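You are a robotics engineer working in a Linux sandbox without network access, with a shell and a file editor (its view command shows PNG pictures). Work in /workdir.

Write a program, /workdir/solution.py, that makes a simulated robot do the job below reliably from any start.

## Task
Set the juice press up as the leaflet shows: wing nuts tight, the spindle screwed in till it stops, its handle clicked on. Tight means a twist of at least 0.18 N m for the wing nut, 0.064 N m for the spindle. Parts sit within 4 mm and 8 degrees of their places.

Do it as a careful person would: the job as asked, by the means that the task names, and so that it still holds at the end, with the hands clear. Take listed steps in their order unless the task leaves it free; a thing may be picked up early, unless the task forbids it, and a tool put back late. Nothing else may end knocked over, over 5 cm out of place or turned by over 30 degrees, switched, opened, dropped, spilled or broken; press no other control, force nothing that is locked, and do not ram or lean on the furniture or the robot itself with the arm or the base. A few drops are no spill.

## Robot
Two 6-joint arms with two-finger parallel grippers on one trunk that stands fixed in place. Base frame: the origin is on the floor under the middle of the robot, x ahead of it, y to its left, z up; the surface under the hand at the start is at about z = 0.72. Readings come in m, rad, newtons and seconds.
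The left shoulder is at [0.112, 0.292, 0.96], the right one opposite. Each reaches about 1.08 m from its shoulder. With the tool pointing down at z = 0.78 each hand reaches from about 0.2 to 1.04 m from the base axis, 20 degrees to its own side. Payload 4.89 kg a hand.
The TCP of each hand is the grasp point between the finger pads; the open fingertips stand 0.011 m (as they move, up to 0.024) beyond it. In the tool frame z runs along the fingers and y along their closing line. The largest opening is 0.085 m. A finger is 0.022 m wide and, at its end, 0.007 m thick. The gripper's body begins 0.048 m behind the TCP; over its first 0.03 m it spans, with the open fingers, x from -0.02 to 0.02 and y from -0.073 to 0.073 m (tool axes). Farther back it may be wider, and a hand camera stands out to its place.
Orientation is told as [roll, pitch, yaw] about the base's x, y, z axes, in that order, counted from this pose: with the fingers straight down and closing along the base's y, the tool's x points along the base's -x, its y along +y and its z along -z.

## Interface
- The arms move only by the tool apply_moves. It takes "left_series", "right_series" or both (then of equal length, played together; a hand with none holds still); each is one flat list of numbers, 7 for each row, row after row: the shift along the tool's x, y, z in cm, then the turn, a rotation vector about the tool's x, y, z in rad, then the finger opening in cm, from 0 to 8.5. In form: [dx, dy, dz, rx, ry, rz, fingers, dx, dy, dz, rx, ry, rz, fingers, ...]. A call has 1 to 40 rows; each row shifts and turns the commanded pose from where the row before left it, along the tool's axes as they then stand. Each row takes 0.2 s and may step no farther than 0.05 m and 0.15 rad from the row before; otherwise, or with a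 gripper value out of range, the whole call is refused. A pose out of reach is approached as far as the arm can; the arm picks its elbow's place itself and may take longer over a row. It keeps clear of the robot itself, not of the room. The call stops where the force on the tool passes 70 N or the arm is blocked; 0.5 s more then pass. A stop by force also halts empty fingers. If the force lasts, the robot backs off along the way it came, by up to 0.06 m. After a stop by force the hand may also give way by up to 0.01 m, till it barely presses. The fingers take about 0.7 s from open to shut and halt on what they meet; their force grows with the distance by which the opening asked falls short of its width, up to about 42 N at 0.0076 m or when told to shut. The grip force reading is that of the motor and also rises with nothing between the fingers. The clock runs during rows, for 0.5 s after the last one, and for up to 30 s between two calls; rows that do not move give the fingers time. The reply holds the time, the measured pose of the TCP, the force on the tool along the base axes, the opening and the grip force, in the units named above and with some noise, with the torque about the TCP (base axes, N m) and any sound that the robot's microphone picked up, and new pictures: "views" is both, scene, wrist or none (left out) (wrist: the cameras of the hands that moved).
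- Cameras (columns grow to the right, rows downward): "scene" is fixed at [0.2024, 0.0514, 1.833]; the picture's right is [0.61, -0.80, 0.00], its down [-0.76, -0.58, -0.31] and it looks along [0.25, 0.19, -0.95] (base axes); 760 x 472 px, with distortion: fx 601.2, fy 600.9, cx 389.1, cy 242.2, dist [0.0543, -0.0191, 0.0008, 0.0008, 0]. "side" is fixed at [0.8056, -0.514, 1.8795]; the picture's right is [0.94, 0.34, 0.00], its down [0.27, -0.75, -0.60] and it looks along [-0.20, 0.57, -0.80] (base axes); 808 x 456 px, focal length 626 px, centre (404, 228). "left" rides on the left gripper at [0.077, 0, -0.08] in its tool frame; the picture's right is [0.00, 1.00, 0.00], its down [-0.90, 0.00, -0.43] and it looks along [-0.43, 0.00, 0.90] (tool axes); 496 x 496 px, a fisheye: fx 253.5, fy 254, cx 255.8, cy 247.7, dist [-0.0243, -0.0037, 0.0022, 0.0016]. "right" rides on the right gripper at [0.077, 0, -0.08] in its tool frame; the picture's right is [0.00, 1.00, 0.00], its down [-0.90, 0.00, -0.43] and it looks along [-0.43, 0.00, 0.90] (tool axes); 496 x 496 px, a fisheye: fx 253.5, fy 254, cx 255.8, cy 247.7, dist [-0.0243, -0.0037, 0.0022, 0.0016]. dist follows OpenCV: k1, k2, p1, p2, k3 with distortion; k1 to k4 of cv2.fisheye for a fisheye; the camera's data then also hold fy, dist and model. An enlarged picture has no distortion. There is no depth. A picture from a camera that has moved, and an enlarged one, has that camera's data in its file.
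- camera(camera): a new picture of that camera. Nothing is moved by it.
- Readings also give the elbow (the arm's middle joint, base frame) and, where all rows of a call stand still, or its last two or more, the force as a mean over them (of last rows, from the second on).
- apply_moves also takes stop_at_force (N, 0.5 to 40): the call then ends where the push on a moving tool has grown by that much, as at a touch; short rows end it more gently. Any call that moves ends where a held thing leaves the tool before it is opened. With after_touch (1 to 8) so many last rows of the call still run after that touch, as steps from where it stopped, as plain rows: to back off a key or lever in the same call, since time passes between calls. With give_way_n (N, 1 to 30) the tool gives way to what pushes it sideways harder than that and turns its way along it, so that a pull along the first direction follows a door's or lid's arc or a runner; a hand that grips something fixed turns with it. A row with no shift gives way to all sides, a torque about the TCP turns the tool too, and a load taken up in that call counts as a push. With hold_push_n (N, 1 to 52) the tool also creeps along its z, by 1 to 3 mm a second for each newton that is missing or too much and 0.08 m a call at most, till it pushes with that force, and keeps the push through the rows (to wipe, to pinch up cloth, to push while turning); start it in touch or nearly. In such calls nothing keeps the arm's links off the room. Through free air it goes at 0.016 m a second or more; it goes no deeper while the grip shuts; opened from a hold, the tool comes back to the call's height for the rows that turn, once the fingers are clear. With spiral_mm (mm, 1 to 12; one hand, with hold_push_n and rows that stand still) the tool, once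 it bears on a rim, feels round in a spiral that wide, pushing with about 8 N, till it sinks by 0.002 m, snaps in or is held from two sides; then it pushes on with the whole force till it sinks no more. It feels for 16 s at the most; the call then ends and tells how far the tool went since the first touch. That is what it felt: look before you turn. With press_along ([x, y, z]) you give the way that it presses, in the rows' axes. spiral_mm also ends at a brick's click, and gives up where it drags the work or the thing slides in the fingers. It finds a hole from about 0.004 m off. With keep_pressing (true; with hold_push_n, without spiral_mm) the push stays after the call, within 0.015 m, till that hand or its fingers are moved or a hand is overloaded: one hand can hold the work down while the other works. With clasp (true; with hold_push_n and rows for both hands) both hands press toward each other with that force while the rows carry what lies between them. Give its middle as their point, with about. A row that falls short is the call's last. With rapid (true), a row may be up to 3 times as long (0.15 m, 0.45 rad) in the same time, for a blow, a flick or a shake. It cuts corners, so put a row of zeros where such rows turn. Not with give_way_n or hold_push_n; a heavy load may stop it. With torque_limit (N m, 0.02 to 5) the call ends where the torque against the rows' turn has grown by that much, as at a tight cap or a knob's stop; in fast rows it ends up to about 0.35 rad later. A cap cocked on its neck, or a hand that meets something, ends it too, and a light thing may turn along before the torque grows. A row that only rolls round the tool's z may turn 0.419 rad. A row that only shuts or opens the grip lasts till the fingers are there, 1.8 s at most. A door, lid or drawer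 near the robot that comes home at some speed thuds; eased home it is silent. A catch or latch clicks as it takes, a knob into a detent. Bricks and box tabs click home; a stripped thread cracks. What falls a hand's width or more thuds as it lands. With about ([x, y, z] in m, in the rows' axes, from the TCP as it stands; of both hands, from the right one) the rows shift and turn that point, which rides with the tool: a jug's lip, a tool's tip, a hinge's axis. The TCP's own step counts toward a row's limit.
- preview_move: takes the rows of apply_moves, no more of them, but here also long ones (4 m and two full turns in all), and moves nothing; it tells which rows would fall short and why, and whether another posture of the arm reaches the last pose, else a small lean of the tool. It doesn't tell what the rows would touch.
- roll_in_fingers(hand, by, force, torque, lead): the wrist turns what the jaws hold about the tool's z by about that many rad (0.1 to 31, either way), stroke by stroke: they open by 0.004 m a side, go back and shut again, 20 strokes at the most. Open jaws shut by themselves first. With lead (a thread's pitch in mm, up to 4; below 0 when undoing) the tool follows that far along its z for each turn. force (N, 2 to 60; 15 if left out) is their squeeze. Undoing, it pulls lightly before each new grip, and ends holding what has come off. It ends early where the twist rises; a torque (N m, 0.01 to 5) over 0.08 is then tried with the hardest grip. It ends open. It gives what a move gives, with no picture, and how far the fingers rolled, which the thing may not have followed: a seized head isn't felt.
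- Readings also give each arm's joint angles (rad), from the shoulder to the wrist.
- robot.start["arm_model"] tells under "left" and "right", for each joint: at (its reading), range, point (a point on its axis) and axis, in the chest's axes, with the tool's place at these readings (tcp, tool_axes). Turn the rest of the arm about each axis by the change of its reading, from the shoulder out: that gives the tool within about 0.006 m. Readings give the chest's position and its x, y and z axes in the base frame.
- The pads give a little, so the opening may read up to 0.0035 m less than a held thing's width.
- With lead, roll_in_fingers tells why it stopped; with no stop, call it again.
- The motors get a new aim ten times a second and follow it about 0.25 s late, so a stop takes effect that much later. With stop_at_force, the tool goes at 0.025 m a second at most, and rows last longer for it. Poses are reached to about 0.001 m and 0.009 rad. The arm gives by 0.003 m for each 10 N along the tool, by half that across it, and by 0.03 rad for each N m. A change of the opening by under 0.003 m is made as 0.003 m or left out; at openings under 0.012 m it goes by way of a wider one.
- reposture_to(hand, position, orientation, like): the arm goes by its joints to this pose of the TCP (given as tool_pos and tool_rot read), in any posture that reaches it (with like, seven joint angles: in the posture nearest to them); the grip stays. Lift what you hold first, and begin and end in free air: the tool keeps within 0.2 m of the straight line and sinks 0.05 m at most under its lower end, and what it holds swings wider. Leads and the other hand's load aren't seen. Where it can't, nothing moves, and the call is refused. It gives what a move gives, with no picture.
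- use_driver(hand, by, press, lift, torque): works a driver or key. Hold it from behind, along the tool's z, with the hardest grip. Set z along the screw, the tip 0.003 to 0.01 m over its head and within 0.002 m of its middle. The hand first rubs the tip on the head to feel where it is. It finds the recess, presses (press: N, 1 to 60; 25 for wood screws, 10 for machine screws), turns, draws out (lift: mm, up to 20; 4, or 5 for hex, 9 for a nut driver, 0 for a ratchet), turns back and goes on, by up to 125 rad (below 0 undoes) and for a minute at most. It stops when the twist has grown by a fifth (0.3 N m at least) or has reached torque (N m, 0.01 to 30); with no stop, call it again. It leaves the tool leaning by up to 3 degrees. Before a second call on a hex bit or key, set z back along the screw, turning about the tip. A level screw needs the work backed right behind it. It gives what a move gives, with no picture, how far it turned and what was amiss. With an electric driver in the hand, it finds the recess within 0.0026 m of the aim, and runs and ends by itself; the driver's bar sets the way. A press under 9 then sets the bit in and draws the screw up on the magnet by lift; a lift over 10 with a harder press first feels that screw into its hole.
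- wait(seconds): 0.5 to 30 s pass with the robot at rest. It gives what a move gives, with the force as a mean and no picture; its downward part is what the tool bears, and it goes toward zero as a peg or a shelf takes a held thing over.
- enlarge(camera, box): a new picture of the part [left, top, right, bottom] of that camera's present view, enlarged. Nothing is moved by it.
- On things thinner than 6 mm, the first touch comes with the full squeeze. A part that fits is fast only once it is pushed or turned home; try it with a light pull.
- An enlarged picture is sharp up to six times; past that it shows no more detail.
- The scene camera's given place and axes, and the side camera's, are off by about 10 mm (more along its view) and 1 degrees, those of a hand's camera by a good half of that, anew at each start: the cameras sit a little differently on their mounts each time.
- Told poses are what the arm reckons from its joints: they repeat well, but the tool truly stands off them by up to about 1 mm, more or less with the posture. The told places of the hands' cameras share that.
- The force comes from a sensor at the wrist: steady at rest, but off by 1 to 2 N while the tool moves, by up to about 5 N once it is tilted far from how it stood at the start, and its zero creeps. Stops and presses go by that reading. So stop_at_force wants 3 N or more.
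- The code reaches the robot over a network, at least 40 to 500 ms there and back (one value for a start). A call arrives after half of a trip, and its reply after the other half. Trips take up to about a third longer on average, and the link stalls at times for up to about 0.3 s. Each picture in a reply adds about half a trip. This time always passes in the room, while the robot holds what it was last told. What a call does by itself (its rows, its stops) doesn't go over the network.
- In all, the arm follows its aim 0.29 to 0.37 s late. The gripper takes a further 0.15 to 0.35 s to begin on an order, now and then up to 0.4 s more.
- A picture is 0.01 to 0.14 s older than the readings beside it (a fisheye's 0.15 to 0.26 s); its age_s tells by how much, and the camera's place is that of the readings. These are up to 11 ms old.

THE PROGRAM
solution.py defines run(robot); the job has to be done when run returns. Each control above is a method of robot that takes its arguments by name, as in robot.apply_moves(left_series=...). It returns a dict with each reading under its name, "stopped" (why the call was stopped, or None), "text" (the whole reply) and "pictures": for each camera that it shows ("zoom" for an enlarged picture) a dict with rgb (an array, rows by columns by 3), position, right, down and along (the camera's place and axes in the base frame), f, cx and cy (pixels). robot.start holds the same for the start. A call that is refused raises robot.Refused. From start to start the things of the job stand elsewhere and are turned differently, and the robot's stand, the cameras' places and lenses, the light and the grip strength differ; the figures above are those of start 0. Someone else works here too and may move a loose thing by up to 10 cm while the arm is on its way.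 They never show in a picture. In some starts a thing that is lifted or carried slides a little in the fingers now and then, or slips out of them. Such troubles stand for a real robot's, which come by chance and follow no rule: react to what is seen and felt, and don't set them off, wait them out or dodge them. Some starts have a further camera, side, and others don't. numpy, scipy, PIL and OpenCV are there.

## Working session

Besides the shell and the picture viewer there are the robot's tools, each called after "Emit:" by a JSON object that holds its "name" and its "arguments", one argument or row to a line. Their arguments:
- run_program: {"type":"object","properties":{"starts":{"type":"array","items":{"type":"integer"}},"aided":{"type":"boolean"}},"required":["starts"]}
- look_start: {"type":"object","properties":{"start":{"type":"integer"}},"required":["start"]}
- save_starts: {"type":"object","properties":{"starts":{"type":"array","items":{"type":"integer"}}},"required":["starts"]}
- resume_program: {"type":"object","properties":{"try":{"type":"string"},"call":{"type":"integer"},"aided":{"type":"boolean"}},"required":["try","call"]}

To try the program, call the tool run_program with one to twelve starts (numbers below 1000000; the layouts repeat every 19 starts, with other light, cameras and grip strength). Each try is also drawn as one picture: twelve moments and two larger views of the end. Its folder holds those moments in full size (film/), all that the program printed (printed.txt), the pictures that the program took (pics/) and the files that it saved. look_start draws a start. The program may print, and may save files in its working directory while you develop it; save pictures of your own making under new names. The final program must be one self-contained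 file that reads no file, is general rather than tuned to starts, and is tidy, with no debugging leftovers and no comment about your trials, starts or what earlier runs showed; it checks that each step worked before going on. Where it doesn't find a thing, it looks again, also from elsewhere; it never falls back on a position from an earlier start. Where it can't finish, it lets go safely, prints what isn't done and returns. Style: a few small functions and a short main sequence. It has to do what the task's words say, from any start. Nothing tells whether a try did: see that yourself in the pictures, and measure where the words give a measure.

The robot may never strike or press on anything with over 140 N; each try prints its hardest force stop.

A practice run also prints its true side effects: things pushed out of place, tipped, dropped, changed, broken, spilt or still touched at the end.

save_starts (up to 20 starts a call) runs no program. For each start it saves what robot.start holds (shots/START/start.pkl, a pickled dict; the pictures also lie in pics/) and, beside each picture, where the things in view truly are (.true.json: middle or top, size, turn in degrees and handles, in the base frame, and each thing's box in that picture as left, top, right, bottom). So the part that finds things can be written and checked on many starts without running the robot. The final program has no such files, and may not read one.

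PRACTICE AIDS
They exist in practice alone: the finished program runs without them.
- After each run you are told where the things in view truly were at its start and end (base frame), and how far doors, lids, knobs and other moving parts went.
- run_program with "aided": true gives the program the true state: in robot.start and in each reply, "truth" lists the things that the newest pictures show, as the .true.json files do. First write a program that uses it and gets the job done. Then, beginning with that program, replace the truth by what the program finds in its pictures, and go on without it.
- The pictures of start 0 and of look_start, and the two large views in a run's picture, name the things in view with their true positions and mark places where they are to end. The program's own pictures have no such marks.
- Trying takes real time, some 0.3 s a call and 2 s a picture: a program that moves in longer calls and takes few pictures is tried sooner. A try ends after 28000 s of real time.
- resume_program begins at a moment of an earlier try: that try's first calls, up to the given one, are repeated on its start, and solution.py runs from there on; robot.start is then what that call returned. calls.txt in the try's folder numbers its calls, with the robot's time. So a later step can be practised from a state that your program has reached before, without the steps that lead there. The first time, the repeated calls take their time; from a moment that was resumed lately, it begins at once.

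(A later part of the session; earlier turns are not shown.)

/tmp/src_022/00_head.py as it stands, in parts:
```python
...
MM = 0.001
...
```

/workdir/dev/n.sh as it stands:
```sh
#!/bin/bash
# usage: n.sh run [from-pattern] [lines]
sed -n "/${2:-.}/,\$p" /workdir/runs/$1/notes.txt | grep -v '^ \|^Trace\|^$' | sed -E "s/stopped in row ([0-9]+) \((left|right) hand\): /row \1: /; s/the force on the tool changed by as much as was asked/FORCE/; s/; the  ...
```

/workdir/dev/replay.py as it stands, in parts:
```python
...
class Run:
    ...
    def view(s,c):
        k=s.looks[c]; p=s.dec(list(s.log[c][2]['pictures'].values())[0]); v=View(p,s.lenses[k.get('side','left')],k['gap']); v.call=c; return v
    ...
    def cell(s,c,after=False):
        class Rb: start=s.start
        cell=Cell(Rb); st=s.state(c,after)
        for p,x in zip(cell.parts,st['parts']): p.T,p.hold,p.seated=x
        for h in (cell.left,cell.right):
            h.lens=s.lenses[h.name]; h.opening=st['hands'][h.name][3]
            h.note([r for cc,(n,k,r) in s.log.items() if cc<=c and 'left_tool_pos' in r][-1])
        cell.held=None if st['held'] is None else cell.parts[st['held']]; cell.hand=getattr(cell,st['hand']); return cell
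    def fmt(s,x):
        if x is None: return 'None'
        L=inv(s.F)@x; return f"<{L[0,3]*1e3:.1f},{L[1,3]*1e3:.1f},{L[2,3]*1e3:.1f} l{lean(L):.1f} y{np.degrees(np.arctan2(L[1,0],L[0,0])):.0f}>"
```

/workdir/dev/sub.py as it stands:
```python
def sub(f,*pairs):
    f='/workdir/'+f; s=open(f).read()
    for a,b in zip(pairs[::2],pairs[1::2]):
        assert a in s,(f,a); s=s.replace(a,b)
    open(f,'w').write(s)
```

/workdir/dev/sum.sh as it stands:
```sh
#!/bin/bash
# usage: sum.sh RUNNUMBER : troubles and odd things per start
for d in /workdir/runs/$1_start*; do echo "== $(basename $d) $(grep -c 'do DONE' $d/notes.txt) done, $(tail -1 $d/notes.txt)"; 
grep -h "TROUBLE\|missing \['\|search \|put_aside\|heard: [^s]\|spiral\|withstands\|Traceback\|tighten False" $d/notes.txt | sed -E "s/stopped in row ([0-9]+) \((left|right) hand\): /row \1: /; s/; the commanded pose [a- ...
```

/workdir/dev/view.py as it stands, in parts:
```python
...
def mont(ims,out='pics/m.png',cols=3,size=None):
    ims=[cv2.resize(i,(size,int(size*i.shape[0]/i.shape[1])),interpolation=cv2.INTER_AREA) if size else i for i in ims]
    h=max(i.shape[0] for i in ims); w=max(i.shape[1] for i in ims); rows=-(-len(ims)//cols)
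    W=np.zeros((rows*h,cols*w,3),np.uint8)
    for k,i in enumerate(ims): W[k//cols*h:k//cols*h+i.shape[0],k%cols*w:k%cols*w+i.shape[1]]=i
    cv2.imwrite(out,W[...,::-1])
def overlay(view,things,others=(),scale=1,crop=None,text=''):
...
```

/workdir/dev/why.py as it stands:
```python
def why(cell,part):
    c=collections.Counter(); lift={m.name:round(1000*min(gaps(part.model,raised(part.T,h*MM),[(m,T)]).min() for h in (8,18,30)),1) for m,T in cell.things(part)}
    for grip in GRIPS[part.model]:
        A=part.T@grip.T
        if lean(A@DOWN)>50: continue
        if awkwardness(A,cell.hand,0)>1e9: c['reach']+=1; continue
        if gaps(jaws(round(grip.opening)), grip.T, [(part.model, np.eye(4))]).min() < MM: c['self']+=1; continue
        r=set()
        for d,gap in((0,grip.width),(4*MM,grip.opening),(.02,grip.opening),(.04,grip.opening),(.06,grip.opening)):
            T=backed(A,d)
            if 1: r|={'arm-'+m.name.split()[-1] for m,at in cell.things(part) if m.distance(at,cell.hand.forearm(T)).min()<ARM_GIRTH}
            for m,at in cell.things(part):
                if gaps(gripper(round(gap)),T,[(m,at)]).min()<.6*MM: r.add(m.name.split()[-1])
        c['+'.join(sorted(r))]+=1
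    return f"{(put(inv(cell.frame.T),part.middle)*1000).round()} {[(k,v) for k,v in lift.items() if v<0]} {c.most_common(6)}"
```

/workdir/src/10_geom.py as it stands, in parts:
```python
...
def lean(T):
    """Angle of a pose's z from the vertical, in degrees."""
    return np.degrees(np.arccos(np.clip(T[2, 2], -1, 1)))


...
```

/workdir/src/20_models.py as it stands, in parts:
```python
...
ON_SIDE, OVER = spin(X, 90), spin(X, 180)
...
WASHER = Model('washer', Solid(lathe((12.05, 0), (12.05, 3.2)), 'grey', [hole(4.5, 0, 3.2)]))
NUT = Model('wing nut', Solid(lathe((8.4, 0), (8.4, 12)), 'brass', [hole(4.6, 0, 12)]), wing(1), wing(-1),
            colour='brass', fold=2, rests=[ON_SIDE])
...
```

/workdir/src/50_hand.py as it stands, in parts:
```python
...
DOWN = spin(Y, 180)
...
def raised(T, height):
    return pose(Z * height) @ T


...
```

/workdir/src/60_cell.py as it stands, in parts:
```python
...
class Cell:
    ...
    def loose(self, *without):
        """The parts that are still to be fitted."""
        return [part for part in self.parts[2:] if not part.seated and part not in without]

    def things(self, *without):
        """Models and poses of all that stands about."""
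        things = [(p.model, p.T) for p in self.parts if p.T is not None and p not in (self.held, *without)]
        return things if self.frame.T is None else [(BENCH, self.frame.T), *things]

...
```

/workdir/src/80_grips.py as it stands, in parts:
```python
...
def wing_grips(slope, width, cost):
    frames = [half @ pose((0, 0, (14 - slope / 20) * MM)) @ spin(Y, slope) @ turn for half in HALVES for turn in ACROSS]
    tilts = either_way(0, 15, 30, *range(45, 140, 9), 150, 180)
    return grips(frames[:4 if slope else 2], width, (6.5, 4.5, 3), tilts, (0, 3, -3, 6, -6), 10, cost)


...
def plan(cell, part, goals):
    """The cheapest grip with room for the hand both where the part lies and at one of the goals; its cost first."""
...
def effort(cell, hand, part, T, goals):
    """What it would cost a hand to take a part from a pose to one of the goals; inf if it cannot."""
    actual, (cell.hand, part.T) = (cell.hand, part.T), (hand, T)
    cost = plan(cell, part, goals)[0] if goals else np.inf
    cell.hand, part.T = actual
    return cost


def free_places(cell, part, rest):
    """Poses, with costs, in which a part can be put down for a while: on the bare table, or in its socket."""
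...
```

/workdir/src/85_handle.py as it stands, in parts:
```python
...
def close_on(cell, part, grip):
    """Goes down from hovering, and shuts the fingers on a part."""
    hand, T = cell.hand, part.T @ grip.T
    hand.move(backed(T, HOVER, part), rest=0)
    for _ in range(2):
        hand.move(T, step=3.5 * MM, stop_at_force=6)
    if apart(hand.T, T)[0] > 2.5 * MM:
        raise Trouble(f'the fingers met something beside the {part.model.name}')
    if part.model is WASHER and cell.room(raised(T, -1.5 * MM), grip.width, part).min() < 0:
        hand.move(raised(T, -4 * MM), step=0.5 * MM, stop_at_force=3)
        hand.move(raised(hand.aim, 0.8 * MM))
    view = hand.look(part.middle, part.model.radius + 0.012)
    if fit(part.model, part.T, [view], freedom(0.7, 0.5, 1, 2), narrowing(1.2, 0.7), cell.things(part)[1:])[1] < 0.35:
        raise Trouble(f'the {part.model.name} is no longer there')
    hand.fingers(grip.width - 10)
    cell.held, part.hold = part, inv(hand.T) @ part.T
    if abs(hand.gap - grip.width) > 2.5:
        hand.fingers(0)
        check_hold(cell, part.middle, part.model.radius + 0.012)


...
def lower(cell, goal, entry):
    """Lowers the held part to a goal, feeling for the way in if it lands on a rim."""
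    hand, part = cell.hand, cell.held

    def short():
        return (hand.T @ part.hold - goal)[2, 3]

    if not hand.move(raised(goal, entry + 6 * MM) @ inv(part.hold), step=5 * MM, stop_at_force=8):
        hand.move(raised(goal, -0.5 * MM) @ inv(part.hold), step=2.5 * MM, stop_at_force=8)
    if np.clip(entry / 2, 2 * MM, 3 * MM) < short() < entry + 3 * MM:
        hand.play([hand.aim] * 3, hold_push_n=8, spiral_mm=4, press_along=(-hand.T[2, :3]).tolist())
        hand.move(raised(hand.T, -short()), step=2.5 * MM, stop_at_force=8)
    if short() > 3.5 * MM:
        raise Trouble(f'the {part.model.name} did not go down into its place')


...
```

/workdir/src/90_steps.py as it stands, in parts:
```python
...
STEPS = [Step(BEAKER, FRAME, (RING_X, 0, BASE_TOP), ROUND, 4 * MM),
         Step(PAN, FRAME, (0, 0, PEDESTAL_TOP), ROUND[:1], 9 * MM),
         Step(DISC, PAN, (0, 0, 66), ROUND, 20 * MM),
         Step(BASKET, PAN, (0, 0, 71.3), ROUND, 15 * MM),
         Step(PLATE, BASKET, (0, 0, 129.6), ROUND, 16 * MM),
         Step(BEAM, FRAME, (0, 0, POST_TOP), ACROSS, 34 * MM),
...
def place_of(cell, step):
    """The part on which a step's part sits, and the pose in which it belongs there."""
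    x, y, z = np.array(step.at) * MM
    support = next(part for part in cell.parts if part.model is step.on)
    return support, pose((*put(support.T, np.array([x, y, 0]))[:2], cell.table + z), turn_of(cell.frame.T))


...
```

```bash
cd /workdir && cp -r src dev/src_024 && dev/sum.sh 024 9 | cut -c1-150; cat dev/replay.py
```

```text
== 024_start49 12 done, [589 1415s] end cpu 182.349
[63 162s] ! {hold_push_n: 8,spiral_mm: 4} row 3: it sank and bears again,or is held from two sides[]
[64 164s] lower TROUBLE the pan did not go down into its place
[93 240s] ! {hold_push_n: 8,spiral_mm: 4} row 3: it sank and bears again,or is held from two sides[]
[232 578s] put_aside True wing nut <-281.2,-325.1,8.7 l89.7 y-120> cpu 58s
[325 798s] tighten False 0.36 0.16 2.88
[364 863s] fit_on TROUBLE the wing nut did not come free
[393 955s] put_aside True wing nut <-290.5,-49.4,8.9 l89.9 y0> cpu 52s
[579 1386s] ! {hold_push_n: 8,spiral_mm: 4} row 3: it sank and bears again,or is held from two sides[]
== 024_start50 12 done, [506 1029s] end cpu 67.48
[294 608s] tighten False 0.4 0.28 2.88
== 024_start51 12 done, [530 1180s] end cpu 140.057
[335 752s] put_aside True wing nut <-224.5,-11.8,9.7 l90.0 y-30> cpu 67s
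[520 1152s] ! {hold_push_n: 8,spiral_mm: 4} row 3: it sank and bears again,or is held from two sides[]
== 024_start52 12 done, [576 1256s] end cpu 147.677
[72 159s] confirm TROUBLE the pan does not sit in its place
[252 564s] put_aside True wing nut <-220.5,-34.6,8.7 l89.8 y-60> cpu 72s
[268 593s] carry TROUBLE the arm did not arrive: row 6: the held thing left the tool
== 024_start53 12 done, [547 1196s] end cpu 83.008
[318 651s] carry TROUBLE the arm did not arrive: row 6: the held thing left the tool
[338 694s] ! {} row 10: the held thing left the tool[heard: thud]
[338 694s] carry TROUBLE the arm did not arrive: row 10: the held thing left the tool
[537 1171s] ! {hold_push_n: 8,spiral_mm: 4} row 3: it sank and bears again,or is held from two sides[]
== 024_start54 12 done, [565 1243s] end cpu 167.686
[46 122s] search wing nut <-288.9,-333.0,8.4 l91.0 y114> cpu 11s
[246 569s] put_aside True wing nut <-238.7,94.7,9.3 l89.8 y120> cpu 65s
[460 1031s] tighten False 0.34 0.24 1.23
== 024_start55 12 done, [706 1561s] end cpu 310.146
[70 160s] put_aside False drain disc <31.3,-144.8,9.0 l0.0 y0>
[90 214s] put_aside True cross beam <-310.7,-159.9,0.9 l0.2 y150> cpu 12s
[172 371s] ! {} row 7: the held thing left the tool[heard: thud]
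[172 371s] carry TROUBLE the arm did not arrive: row 7: the held thing left the tool
[197 426s] lower TROUBLE the cross beam did not go down into its place
[203 434s] lower TROUBLE the cross beam did not go down into its place
[246 545s] fit_on TROUBLE the cross beam slid in the fingers
[268 587s] ! {hold_push_n: 8,spiral_mm: 4} row 3: it sank and bears again,or is held from two sides[]
[336 752s] put_aside TROUBLE the wing nut did not come free
== 024_start56 9 done, [458 1005s] end cpu 199.606
[59 134s] ! {} row 8: the held thing left the tool[heard: thud]
[59 134s] carry TROUBLE the arm did not arrive: row 8: the held thing left the tool
[101 232s] ! {} row 8: the held thing left the tool[heard: thud]
[101 232s] carry TROUBLE the arm did not arrive: row 8: the held thing left the tool
[262 588s] put_aside True wing nut <-238.6,-45.1,9.1 l89.9 y120> cpu 74s
[377 820s] put_aside False wing nut <-28.6,-356.2,8.8 l86.2 y164>
[377 820s] fit_on TROUBLE the wing nut cannot be reached
[383 833s] put_aside False wing nut <-28.4,-356.1,8.2 l83.5 y165>
[383 833s] fit_on TROUBLE the wing nut cannot be reached
== 024_start57 12 done, [497 988s] end cpu 76.703
== 024_start58 12 done, [555 1143s] end cpu 129.815
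[215 440s] close_on TROUBLE the wing nut is no longer there
[230 464s] search wing nut <-334.4,-191.1,8.2 l88.9 y58>
[250 531s] put_aside True wing nut <-264.4,-150.5,10.0 l90.1 y-30> cpu 52s
== 024_start59 12 done, [553 1356s] end cpu 190.564
[70 196s] put_aside False drain disc <-235.1,-179.1,0.5 l0.0 y1>
[90 250s] put_aside True cross beam <-310.5,-320.1,1.4 l0.6 y120> cpu 15s
[248 638s] put_aside True wing nut <-239.4,-25.8,9.4 l90.2 y120> cpu 80s
== 024_start60 12 done, [685 1408s] end cpu 243.973
[114 222s] search TROUBLE the washer was not found
[114 222s] survey missing [washer] cpu 63s
[288 549s] search washer <-130.0,-179.8,18.3 l1.0 y-0>
[330 656s] put_aside True wing nut <-260.7,-205.6,9.0 l90.0 y-120> cpu 59s
[468 948s] put_aside True wing nut <-275.3,-289.2,9.2 l90.0 y150> cpu 45s
[493 1019s] put_aside True wing nut <-279.4,-274.7,8.7 l90.0 y60> cpu 44s
import sys,pickle,time,json,glob; sys.path.insert(0,'/workdir/dev')
from view import *
g=load(); globals().update({k:v for k,v in g.items() if not k.startswith('__')})
np.set_printoptions(precision=2,suppress=True,linewidth=200)
def stream(p):
    with open(p,'rb') as f:
        while True:
            try: yield pickle.load(f)
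            except EOFError: return
class Run:
    def __init__(s,d):
        s.d=d=(glob.glob(f'/workdir/runs/{d}')+glob.glob(f'/workdir/runs/{d}*'))[0]; s.log={c:(n,k,r) for c,n,k,r in stream(d+'/log.pkl')}; s.rec=list(stream(d+'/rec.pkl'))
        s.start=dict(s.log[0][2]); s.start['pictures']={c:s.dec(p) for c,p in s.start['pictures'].items()}
        s.looks={c:k for c,t,k in s.rec if t=='look'}
        if 'state' in s.rec[-1][2] or any('state' in k for k in s.looks.values()):
            st=[k['state'] for c,t,k in s.rec if 'state' in k][-1]; s.F=st['parts'][0][0]; s.lenses={}
            for n,h in st['hands'].items():
                s.start['pictures'].setdefault(n,dict(h[4],rgb=np.full((496,496,3),128,np.uint8)))
                s.lenses[n]=L=Lens(s.start['pictures'][n],pose(s.start[n+'_tool_pos'],Rotation.from_euler('xyz',s.start[n+'_tool_rot']).as_rotvec())@DOWN); L.mount=h[2] if isinstance(h[2],tuple) else MOUNT; L.mount=L.mount[0] if isinstance(L.mount,tuple) else L.mount; L.error,L.table=h[:2]; L.error=L.error if h[2] is None or isinstance(h[2],tuple) else MOUNT@L.error@inv(MOUNT)
            s.lens=s.lenses['left']; return
        s.lens=Lens(s.start['pictures']['left']); s.lenses={'left':s.lens}
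        for c,t,k in s.rec:
            if t=='survey': s.F=k['F']; s.lens.error=k['error']
            if t=='truth': s.truth=k['truth']
    def dec(s,p): return dict(p,rgb=cv2.imdecode(p['rgb'],1))
    def view(s,c):
        k=s.looks[c]; p=s.dec(list(s.log[c][2]['pictures'].values())[0]); v=View(p,s.lenses[k.get('side','left')],k['gap']); v.call=c; return v
    def survey(s):
        e=[c for c,t,k in s.rec if t=='survey'][0]; return [s.view(c) for c in s.looks if c<=e][1:]
    def get(s,tag): return [(c,k) for c,t,k in s.rec if t==tag]
    def state(s,c,after=False):
        r=[k['state'] for cc,t,k in s.rec if cc<=c and 'state' in k and (after or cc<c or t=='look' or c not in s.looks)]; return r[-1]
    def cell(s,c,after=False):
        class Rb: start=s.start
        cell=Cell(Rb); st=s.state(c,after)
        for p,x in zip(cell.parts,st['parts']): p.T,p.hold,p.seated=x
        for h in (cell.left,cell.right):
            h.lens=s.lenses[h.name]; h.opening=st['hands'][h.name][3]
            h.note([r for cc,(n,k,r) in s.log.items() if cc<=c and 'left_tool_pos' in r][-1])
        cell.held=None if st['held'] is None else cell.parts[st['held']]; cell.hand=getattr(cell,st['hand']); return cell
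    def fmt(s,x):
        if x is None: return 'None'
        L=inv(s.F)@x; return f"<{L[0,3]*1e3:.1f},{L[1,3]*1e3:.1f},{L[2,3]*1e3:.1f} l{lean(L):.1f} y{np.degrees(np.arctan2(L[1,0],L[0,0])):.0f}>"
```

View /workdir/runs/024_start56/film.png

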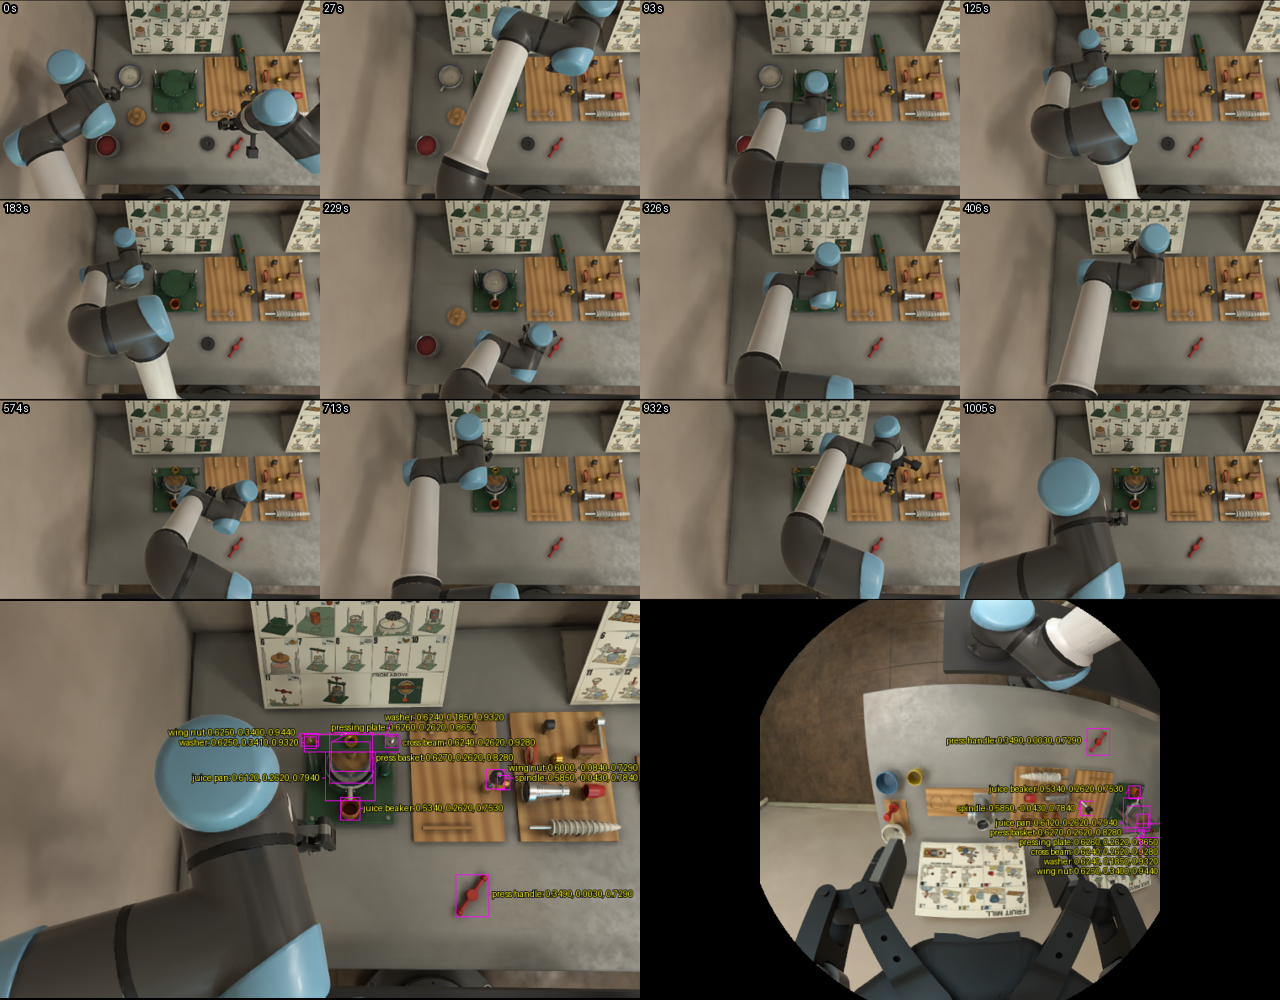

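```bash
cd /workdir && export OMP_NUM_THREADS=1 OPENBLAS_NUM_THREADS=1 && cat dev/view.py | head -60; W=170 dev/n.sh 024_start56 'do DONE wing' 30; cat > /tmp/a.py <<'E'
exec(open('/workdir/dev/replay.py').read())
exec(open('/workdir/dev/why.py').read())
R=Run('024_start56'); cell=R.cell(377)
part=[p for p in cell.loose() if p.model is NUT][0]
print(R.fmt(part.T), why(cell,part))
cs=[c for c in R.looks if 370<=c<=383]
mont([overlay(R.view(c),cell.things()) for c in cs[:4]],cols=2,size=600)
E
python /tmp/a.py
```

```text
import numpy as np, cv2
def load(*names, g=None):
    import glob
    g = {} if g is None else g
    for f in sorted(glob.glob('/workdir/src/*.py')):
        if not names or any(f.split('/')[-1].startswith(n) for n in names):
            exec(compile(open(f).read(), f, 'exec'), g)
    return g
def mont(ims,out='pics/m.png',cols=3,size=None):
    ims=[cv2.resize(i,(size,int(size*i.shape[0]/i.shape[1])),interpolation=cv2.INTER_AREA) if size else i for i in ims]
    h=max(i.shape[0] for i in ims); w=max(i.shape[1] for i in ims); rows=-(-len(ims)//cols)
    W=np.zeros((rows*h,cols*w,3),np.uint8)
    for k,i in enumerate(ims): W[k//cols*h:k//cols*h+i.shape[0],k%cols*w:k%cols*w+i.shape[1]]=i
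    cv2.imwrite(out,W[...,::-1])
def overlay(view,things,others=(),scale=1,crop=None,text=''):
    im=cv2.resize(view.rgb,None,fx=scale,fy=scale,interpolation=cv2.INTER_CUBIC); alluv=[]
    for m,T in things:
        k,sil=m.seen_edges(T,view.eye,[o for o in others if o[0] is not m])
        P=m.edges[k,:3]@T[:3,:3].T+T[:3,3]
        uv=(view.project(P)+.5)*scale-.5; alluv.append(uv)
        for (u,v),s in zip(uv,sil):
            if abs(u)<5000 and abs(v)<5000: cv2.circle(im,(int(round(u*16)),int(round(v*16))),16,(0,255,255) if s else (255,0,255),-1,cv2.LINE_AA,4)
    if crop and len(np.vstack(alluv)):
        uv=np.vstack(alluv); c=(uv.min(0)+uv.max(0))/2; w=max((uv.max(0)-uv.min(0)).max()*.6,20)
        s=crop/2/w; im=cv2.warpAffine(im,np.array([[s,0,crop/2-s*c[0]],[0,s,crop/2-s*c[1]]]),(crop,crop),flags=cv2.INTER_LINEAR)
    if text: cv2.putText(im,text,(3,14),0,.45,(255,255,0),1,cv2.LINE_AA)
    return im
[372 812s] do DONE wing nut cpu 79s
[377 820s]   find wing nut <-28.6,-356.2,8.8 l86.2 y164> 0.771
[377 820s]   approach None <-28.6,-356.2,8.8 l86.2 y164> 0.771 lean 7
[377 820s]   put_aside False wing nut <-28.6,-356.2,8.8 l86.2 y164>
[377 820s]   fit_on TROUBLE the wing nut cannot be reached
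[383 833s]   find wing nut <-28.4,-356.1,8.2 l83.5 y165> 0.762
[383 833s]   approach None <-28.4,-356.1,8.2 l83.5 y165> 0.762 lean 6
[383 833s]   put_aside False wing nut <-28.4,-356.1,8.2 l83.5 y165>
[383 833s]   fit_on TROUBLE the wing nut cannot be reached
[389 847s]   find wing nut <-28.5,-356.3,8.0 l83.2 y165> 0.777
[389 847s]   approach None <-28.5,-356.3,8.0 l83.2 y165> 0.777 lean 6
[389 847s]   put_aside False wing nut <-28.5,-356.3,8.0 l83.2 y165>
[389 847s]   fit_on TROUBLE the wing nut cannot be reached
[395 861s]   find wing nut <-28.5,-356.3,8.1 l83.5 y165> 0.777
[395 861s]   approach None <-28.5,-356.3,8.1 l83.5 y165> 0.777 lean 7
[395 861s]   put_aside False wing nut <-28.5,-356.3,8.1 l83.5 y165>
[395 861s]   fit_on TROUBLE the wing nut cannot be reached
[413 898s]  take_stock <-7.6,-240.2,-0.4 l0.0 y0>
[417 908s]   find wing nut <-28.3,-355.9,9.2 l84.5 y165> 0.857
[417 908s]   approach None <-28.3,-355.9,9.2 l84.5 y165> 0.857 lean 0
[417 908s]   put_aside False wing nut <-28.3,-355.9,9.2 l84.5 y165>
[417 908s]   fit_on TROUBLE the wing nut cannot be reached
[423 922s]   find wing nut <-28.3,-355.7,8.4 l84.4 y165> 0.869
[423 922s]   approach None <-28.3,-355.7,8.4 l84.4 y165> 0.869 lean 0
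[423 922s]   put_aside False wing nut <-28.3,-355.7,8.4 l84.4 y165>
[423 922s]   fit_on TROUBLE the wing nut cannot be reached
[429 935s]   find wing nut <-28.1,-355.7,8.7 l84.5 y165> 0.81
[429 935s]   approach None <-28.1,-355.7,8.7 l84.5 y165> 0.81 lean 0
[429 935s]   put_aside False wing nut <-28.1,-355.7,8.7 l84.5 y165>
[429 935s]   fit_on TROUBLE the wing nut cannot be reached
<-28.5,-357.3,10.7 l99.8 y164> [ -26. -347.    9.] [] [('bench+board', 322), ('arm-beam+arm-frame+arm-washer+bench+board+spindle', 274), ('bench+board+spindle', 202), ('reach', 66), ('self', 60), ('arm-washer+bench+board+spindle', 52)]
```

View /workdir/pics/m.png

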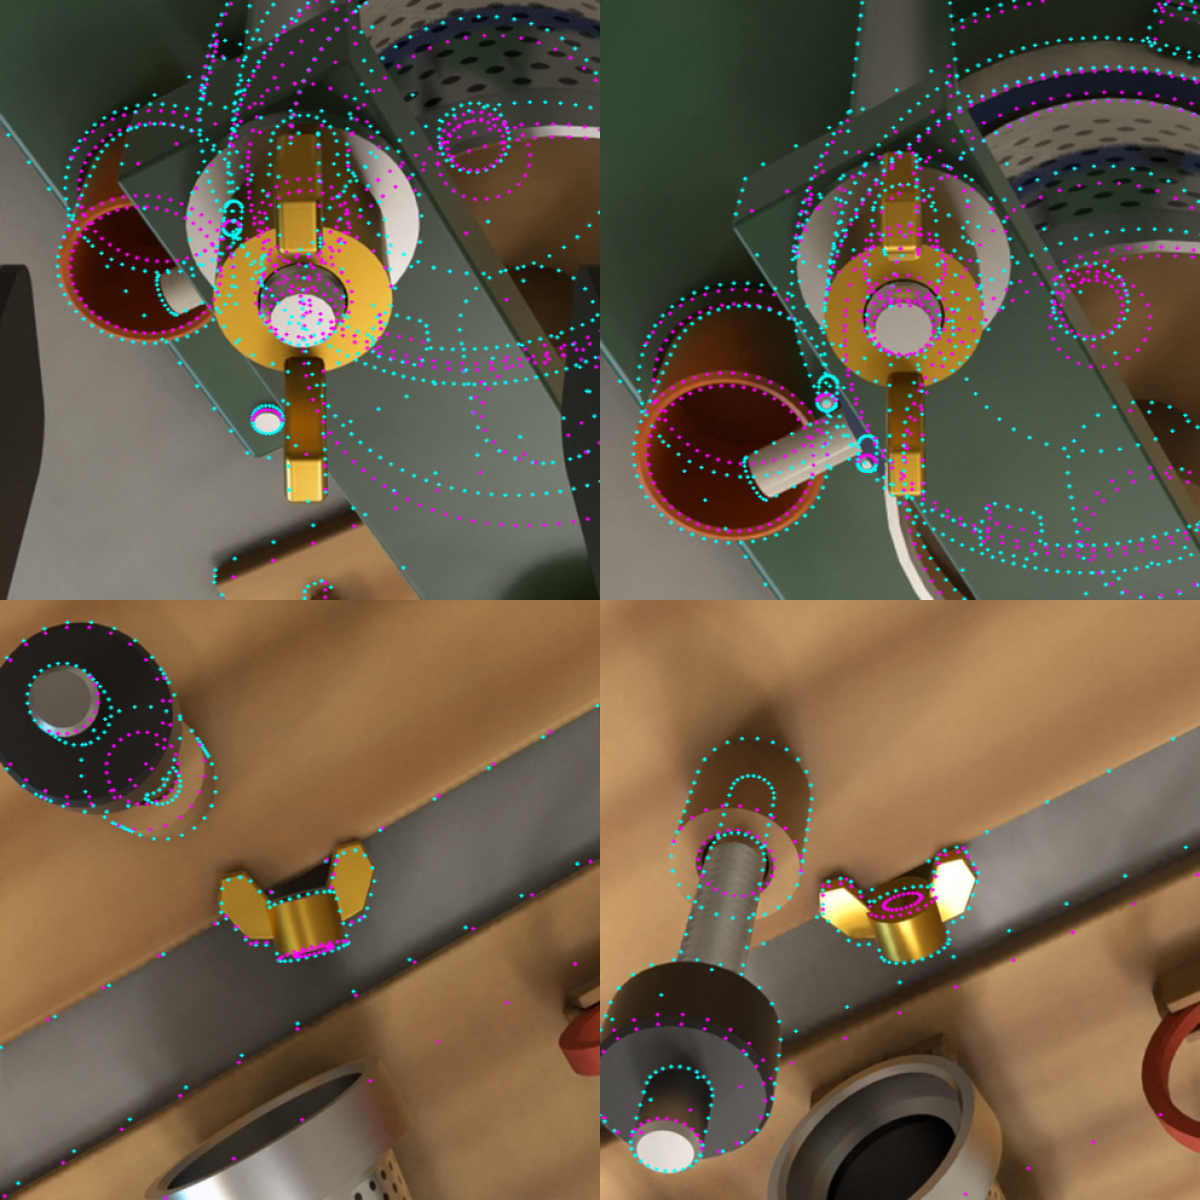

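```bash
cd /workdir && grep -n -i "^start 18\|^18\|start18" all_truth.txt | head -3; grep -A22 "^18\|start 18" all_truth.txt | grep -i "nut" | cut -c1-200; ls runs | grep -i "start18\|start37\|start56"
```

```text
284:START 18 [0.3095, 0.4673, 1.1568] [0.3854, 0.0467, 1.1001] [0.0, -0.0001, 0.9601] ['scene', 'right', 'left', 'side']
022_start37
024_start56
```

```bash
cd /workdir && W=170 dev/n.sh 024_start49 'do DONE beaker' 27; echo; W=170 dev/n.sh 024_start52 'do DONE beaker' 22
```

```text
[43 112s] do DONE beaker
[48 123s]   find pan <19.3,174.9,0.7 l0.0 y-3> 0.759
[51 131s]   approach Grip(w4 c0.0 tilt0) <19.0,174.8,0.9 l0.0 y-3> 0.762 lean 0
[56 142s]   close_on gap 3.5 F [0.4,-0.2,-0.1] off [-0.2,0.1,0.3]
[58 145s]   hold <19.8,173.1,20.5 l0.7 y-1> moved [-1.6,0.2,0.2] [-0.5,-0.4,-1.4] 0.679 gap 3.5 F [-0.2,-0.3,-1.3]
[60 151s]    hold <0.3,-0.4,84.2 l0.2 y0> moved [-0.0,-0.2,0.1] [-0.0,0.1,-0.0] 0.664 gap 3.5 F [0.0,0.1,-0.6]
[60 151s]   carry <-0.1,-0.1,62.0 l0.0 y-0> 0.494 lean 1
[62 155s]      ! {stop_at_force: 8} row 7: FORCE[] F [-0.9,-0.4,0.7] M [0.0,-0.1,0.04]
[63 162s]      ! {hold_push_n: 8,spiral_mm: 4} row 3: it sank and bears again,or is held from two sides[] F [1.3,0.8,0.5] M [-0.01,-0.04,-0.06]
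[64 164s]      ! {stop_at_force: 8} row 4: FORCE[] F [-0.2,0.0,0.7] M [0.0,-0.11,-0.04]
[64 164s]    lower TROUBLE the pan did not go down into its place
[66 167s]  hold <-0.9,-1.5,101.5 l0.6 y-5> moved [-0.2,0.2,7.5] [0.0,-0.4,7.0] 0.637 gap 3.5 F [-0.1,-0.1,-1.7]
[68 169s]    hold <-0.2,-0.3,84.9 l0.3 y0> moved [0.1,-0.3,-0.0] [0.0,0.1,-0.1] 0.657 gap 3.5 F [-0.1,-0.1,-1.0]
[68 169s]   carry <-0.5,-0.0,62.0 l0.0 y-0> 0.456 lean 1
[70 175s]   lower <-0.2,0.4,62.5 l0.1 y0> gap 3.8 F [0.3,0.5,3.3]
[72 181s]   release gap 12.2 F [-0.3,-0.3,-0.4]
[73 181s]   confirm pan <-0.2,0.4,64.2 l3.1 y0> 0.688
[73 181s] do DONE pan
[78 192s]   find drain disc <-7.1,-167.8,7.8 l0.0 y-0> 0.753
[81 201s]   approach Grip(w60 c0.0 tilt0) <-7.2,-167.7,8.1 l0.0 y-1> 0.545 lean 0
[86 212s]   close_on gap 59.2 F [-0.5,-0.1,0.7] off [-0.0,-0.2,0.2]
[88 215s]   hold <-7.1,-168.7,27.5 l0.4 y-1> moved [-1.0,0.7,-0.2] [0.0,-0.4,0.2] 0.578 gap 59.2 F [-0.4,0.2,0.2]
[90 223s]    hold <-0.6,-0.8,100.6 l0.5 y90> moved [-0.1,-0.6,0.0] [0.1,0.4,0.2] 0.675 gap 59.2 F [0.1,-0.3,0.2]
[90 223s]   carry <2.3,1.5,66.0 l0.0 y90> 0.573 lean 1
[92 229s]      ! {stop_at_force: 8} row 12: FORCE[] F [-0.1,0.2,0.3] M [-0.03,-0.03,0.01]
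[93 240s]      ! {hold_push_n: 8,spiral_mm: 4} row 3: it sank and bears again,or is held from two sides[] F [-0.7,1.1,0.7] M [-0.04,-0.08,0.02]
[94 242s]   lower <1.8,-1.1,65.4 l0.4 y90> gap 59.2 F [-1.4,0.8,-0.1]

[43 103s] do DONE beaker
[48 112s]   find pan <29.0,178.0,-0.0 l0.0 y117> 0.804
[51 118s]   approach Grip(w4 c0.0 tilt0) <29.3,178.0,0.1 l0.0 y117> 0.807 lean 0
[56 129s]   close_on gap 3.1 F [-1.5,-0.5,-0.9] off [-0.5,-0.3,-0.0]
[58 131s]   hold <29.8,177.7,19.4 l0.4 y117> moved [-0.4,-0.6,0.0] [-0.3,-0.3,-0.3] 0.695 gap 3.1 F [-1.2,0.0,-2.3]
[60 139s]    hold <0.7,-0.3,78.4 l0.5 y9> moved [-0.2,0.9,7.1] [-0.2,-0.3,-8.4] 0.661 gap 3.1 F [-0.3,-1.3,-2.1]
[62 141s]    hold <-0.2,0.1,84.9 l0.3 y0> moved [-0.1,-0.3,-0.0] [0.1,0.0,0.1] 0.648 gap 3.1 F [-0.7,-0.4,-2.9]
[62 141s]   carry <-0.3,0.1,62.0 l0.0 y0> 0.539 lean 1
[64 146s]   lower <-0.2,-0.2,62.7 l0.5 y0> gap 3.6 F [-0.1,-0.4,2.8]
[66 151s]   release gap 12.0 F [-0.8,-0.4,-1.3]
[72 159s]    find pan <0.0,0.6,65.8 l3.3 y-9> 0.518
[72 159s]    confirm TROUBLE the pan does not sit in its place
[78 171s]   find pan <0.1,0.5,65.9 l3.3 y-9> 0.496
[81 184s]   approach Grip(w4 c0.0 tilt0) <0.1,0.7,66.1 l2.7 y-8> 0.811 lean 3
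[86 194s]   close_on gap 3.1 F [-0.6,0.5,-0.2] off [0.3,-0.0,0.1]
[88 197s]   hold <1.5,0.8,84.7 l2.2 y-8> moved [-0.1,-1.3,0.3] [0.5,-0.5,-0.5] 0.743 gap 3.1 F [0.0,-0.1,-3.2]
[90 199s]    hold <-0.0,0.1,85.2 l0.1 y-0> moved [0.0,0.2,0.4] [0.2,-0.1,-0.0] 0.738 gap 3.1 F [-1.3,-0.7,-2.5]
[90 199s]   carry <0.2,0.6,62.0 l0.0 y-0> 0.522 lean 1
[92 204s]   lower <0.7,1.3,63.9 l0.3 y0> gap 3.1 F [-2.0,-0.7,3.3]
[94 210s]   release gap 10.9 F [-0.3,-0.5,-0.7]
[95 210s]   confirm pan <0.3,1.4,61.9 l0.3 y0> 0.751
[95 210s] do DONE pan cpu 11s
```

```bash
cd /workdir && W=150 dev/n.sh 024_start55 'do DONE press' 50; echo;  W=150 dev/n.sh 024_start55 '^\[32' 16
```

```text
[156 344s] do DONE pressing plate
[161 352s]   find cross beam <-310.5,-160.0,0.1 l0.0 y150> 0.743
[164 357s]   approach Grip(w28 c0.0 tilt0) <-310.5,-160.0,0.1 l0.0 y150> 0.757 lean 0
[169 366s]   close_on gap 28.1 F [-0.2,-0.5,1.1] off [0.0,-0.0,-0.2]
[171 369s]   hold <-310.8,-160.1,20.3 l0.2 y150> moved [-0.1,0.1,-0.5] [0.2,-0.0,0.0] 0.684 gap 28.1 F [0.4,0.2,-2.0]
[172 371s]      ! {} row 7: the held thing left the tool[heard: thud] F [-0.2,0.5,-0.1] M [-0.06,-0.04,-0.02]
[172 371s]    carry TROUBLE the arm did not arrive: row 7: the held thing left the tool
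[181 394s]   find cross beam <-323.3,-170.6,14.9 l93.2 y142> 0.694
[184 402s]   approach Grip(w26 c3.2 tilt70) <-322.9,-169.9,14.6 l90.0 y142> 0.683 lean 23
[189 412s]   close_on gap 25.4 F [0.3,1.1,1.4] off [-0.3,-0.5,0.6]
[191 414s]   hold <-322.7,-168.8,33.6 l90.1 y142> moved [-0.3,0.0,0.1] [0.3,0.1,0.1] 0.613 gap 25.4 F [-0.1,1.2,-1.0]
[193 421s]    hold <5.1,11.3,248.2 l15.0 y89> moved [-4.0,12.9,-0.6] [1.2,-15.0,0.4] 0.603 gap 25.4 F [-3.5,-0.1,-4.9]
[195 423s]    hold <-0.4,-0.4,243.7 l0.1 y90> moved [0.1,-0.2,-0.2] [0.1,0.1,0.1] 0.672 gap 25.4 F [-2.4,0.2,-5.8]
[195 423s]   carry <0.2,0.6,196.0 l0.0 y90> 0.531 lean 55
[197 426s]      ! {stop_at_force: 8} row 4: FORCE[] F [-1.7,-0.7,-1.7] M [0.12,-0.57,0.03]
[197 426s]    lower TROUBLE the cross beam did not go down into its place
[199 429s]  hold <0.5,1.0,274.0 l0.3 y90> moved [0.2,-0.0,-0.3] [-0.1,-0.1,-0.1] 0.654 gap 25.4 F [-2.8,-0.4,-5.4]
[201 431s]    hold <-1.0,-0.6,244.2 l0.3 y90> moved [0.1,-0.3,-0.2] [-0.1,0.1,-0.0] 0.676 gap 25.4 F [-3.6,-0.3,-5.0]
[201 431s]   carry <-0.1,0.1,196.0 l0.0 y90> 0.548 lean 55
[203 434s]      ! {stop_at_force: 8} row 4: FORCE[] F [-2.1,-0.3,-1.8] M [0.02,-0.44,0.06]
[203 434s]    lower TROUBLE the cross beam did not go down into its place
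[205 437s]  hold <0.9,0.3,274.2 l0.4 y90> moved [-0.1,0.0,-0.1] [-0.1,-0.1,0.1] 0.669 gap 25.4 F [-2.8,0.6,-4.8]
[208 445s]    hold <-324.5,-53.6,34.7 l91.1 y60> moved [1.8,-1.5,1.2] [-0.4,0.9,0.1] 0.516 gap 25.4 F [1.6,-0.5,-1.4]
[208 445s]   carry <-321.3,-53.4,15.0 l90.0 y60> 0.516 lean 35
[210 449s]   lower <-321.4,-53.4,16.0 l90.5 y60> gap 25.4 F [1.1,-0.2,1.2]
[212 454s]   release gap 33.5 F [1.1,-0.4,1.4]
[229 484s]  take_stock <-22.0,-242.1,0.2 l0.0 y-0> cpu 28s
[233 518s]   find cross beam <-331.1,-60.8,15.2 l93.0 y60> 0.727
[236 524s]   approach Grip(w26 c2.7 tilt70) <-330.6,-61.0,14.7 l90.7 y60> 0.588 lean 23
[241 534s]   close_on gap 25.4 F [0.7,-0.5,1.0] off [-0.1,-0.0,-0.5]
[243 536s]   hold <-327.9,-61.4,30.2 l84.2 y60> moved [-3.3,0.8,1.9] [-2.3,-6.5,-1.2] 0.605 gap 25.4 F [1.2,-0.1,-1.7]
[246 545s]   release gap 33.5 F [1.3,0.2,0.4]
[246 545s]   fit_on TROUBLE the cross beam slid in the fingers
[253 556s]   find cross beam <-330.5,-61.6,15.2 l89.8 y60> 0.692
[256 561s]   approach Grip(w26 c2.7 tilt70) <-330.6,-61.5,15.3 l89.9 y60> 0.509 lean 20
[261 570s]   close_on gap 25.4 F [1.0,-0.1,1.1] off [0.4,-0.3,-0.1]
[263 573s]   hold <-329.9,-61.1,33.3 l84.1 y59> moved [-1.1,0.7,-0.3] [0.6,-5.8,0.6] 0.606 gap 25.4 F [0.3,-0.5,-1.6]
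[265 579s]    hold <0.9,1.7,244.3 l2.0 y91> moved [-0.3,0.1,0.7] [-0.3,2.2,-0.2] 0.578 gap 25.4 F [-3.7,-0.5,-5.6]
[265 579s]   carry <-0.0,0.3,195.9 l0.0 y90> 0.482 lean 64
[267 582s]      ! {stop_at_force: 8} row 6: FORCE[] F [-3.2,0.4,-5.0] M [0.06,-0.46,-0.02]
[268 587s]      ! {hold_push_n: 8,spiral_mm: 4} row 3: it sank and bears again,or is held from two sides[] F [-3.8,0.8,-2.2] M [0.12,-0.54,-0.02]
[269 589s]   lower <0.8,-0.2,196.5 l1.5 y90> gap 25.4 F [-3.9,0.8,-3.1]
[271 594s]   release gap 33.9 F [-3.2,0.3,-4.2]
[272 594s]   confirm cross beam <0.8,-0.5,195.2 l0.2 y90> 0.593
[272 594s] do DONE cross beam cpu 38s
[277 602s]   find washer <-144.0,-180.0,17.1 l1.3 y0> 0.781
[280 613s]   approach Grip(w24 c0.9 tilt0) <-144.2,-180.2,17.5 l0.5 y1> 0.86 lean 1
[287 626s]   close_on gap 23.0 F [1.8,0.0,1.0] off [0.1,-0.1,-3.7]
[289 629s]   hold <-144.0,-181.1,38.0 l2.7 y2> moved [-0.5,-0.2,-0.1] [-1.9,-2.6,0.0] 0.772 gap 23.0 F [-0.3,0.6,-0.1]
[291 634s]    hold <1.0,78.8,244.4 l0.7 y60> moved [0.2,0.2,0.0] [-0.5,-0.3,-0.0] 0.745 gap 23.0 F [0.2,-0.2,0.9]

[323 692s]   find wing nut <-118.5,-184.4,17.2 l91.1 y60> 0.75
[323 692s]   approach None <-118.5,-184.4,17.2 l91.1 y60> 0.75 lean 6
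[327 727s]    find wing nut <-118.7,-184.3,17.4 l91.2 y60> 0.773
[330 740s]    approach Grip(w12 c4.0 tilt90) <-118.7,-184.3,17.4 l90.8 y60> 0.781 lean 21
[335 750s]    close_on gap 12.1 F [-0.6,-1.2,-1.1] off [-0.5,-0.3,0.3]
[336 752s]      ! {stop_at_force: 20} row 9: the held thing left the tool[] F [0.2,-1.2,-2.4] M [0.35,-0.05,0.08]
[336 752s]    put_aside TROUBLE the wing nut did not come free
[345 770s]   find wing nut <-121.6,-183.0,18.2 l91.1 y63> 0.748
[345 770s]   approach None <-121.6,-183.0,18.2 l91.1 y63> 0.748 lean 7
[349 805s]    find wing nut <-121.4,-183.0,17.6 l91.0 y63> 0.742
[352 820s]    approach Grip(w12 c4.3 tilt90) <-121.4,-182.9,17.8 l90.8 y63> 0.811 lean 4
[357 829s]    close_on gap 12.1 F [0.6,0.0,-0.2] off [-0.6,0.2,-0.2]
[359 832s]    hold <-121.4,-182.5,37.8 l90.8 y63> moved [-0.6,0.9,0.0] [-0.0,0.9,0.2] 0.795 gap 12.1 F [-0.7,-0.4,-1.2]
[361 837s]     hold <-285.0,-170.1,29.1 l89.2 y-30> moved [0.2,-0.5,0.2] [0.6,1.3,0.2] 0.6 gap 12.1 F [0.2,-0.2,0.4]
[361 837s]    carry <-284.8,-171.0,9.5 l90.0 y-30> 0.6 lean 11
[363 841s]    lower <-284.6,-171.4,9.5 l90.1 y-30> gap 12.1 F [-0.4,0.3,1.8]
```

```bash
cd /workdir && export OMP_NUM_THREADS=1 OPENBLAS_NUM_THREADS=1 && cat > /tmp/e.py <<'E'
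exec(open('/workdir/dev/sub.py').read())
sub('src/80_grips.py', "width, (6.5, 4.5, 3), tilts,", "width, (6.5, 4.5, 3, 1), tilts,")
sub('src/85_handle.py', "if part.model is WASHER and cell.room", "if part.model in (WASHER, NUT) and cell.room", "< short() < entry + 3 * MM:", "< short() < entry + 6 * MM:")
E
python /tmp/e.py; cat > /tmp/a.py <<'E'
exec(open('/workdir/dev/replay.py').read())
exec(open('/workdir/dev/why.py').read())
R=Run('024_start56')
for c in (378,384,390,418,424):
    cell=R.cell(c,True)
    part=[p for p in cell.loose() if p.model is NUT][0]
    step=STEPS[9]; place=place_of(cell,step)[1]; goals=[(0,raised(place,step.rise)@u) for u in step.turns]
    t=time.time(); o=[R.fmt(part.T), plan(cell,part,goals)[0]]
    pl=free_places(cell,part,ON_SIDE)
    cost,g=plan(cell,part,pl); o+=[cost, g and (g.width,g.cost,round(lean(part.T@g.T@DOWN))), effort(cell,cell.right,part,part.T,pl)]
    print(*o, time.time()-t)
E
python /tmp/a.py
```

```text
<-28.6,-356.2,8.8 l86.2 y164> inf inf None inf 4.043442249298096
<-28.4,-356.1,8.2 l83.5 y165> inf inf None inf 4.57921290397644
<-28.5,-356.3,8.0 l83.2 y165> inf inf None inf 4.829893112182617
<-28.3,-355.9,9.2 l84.5 y165> inf inf None inf 4.426366090774536
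<-28.3,-355.7,8.4 l84.4 y165> inf inf None inf 4.4154627323150635
```

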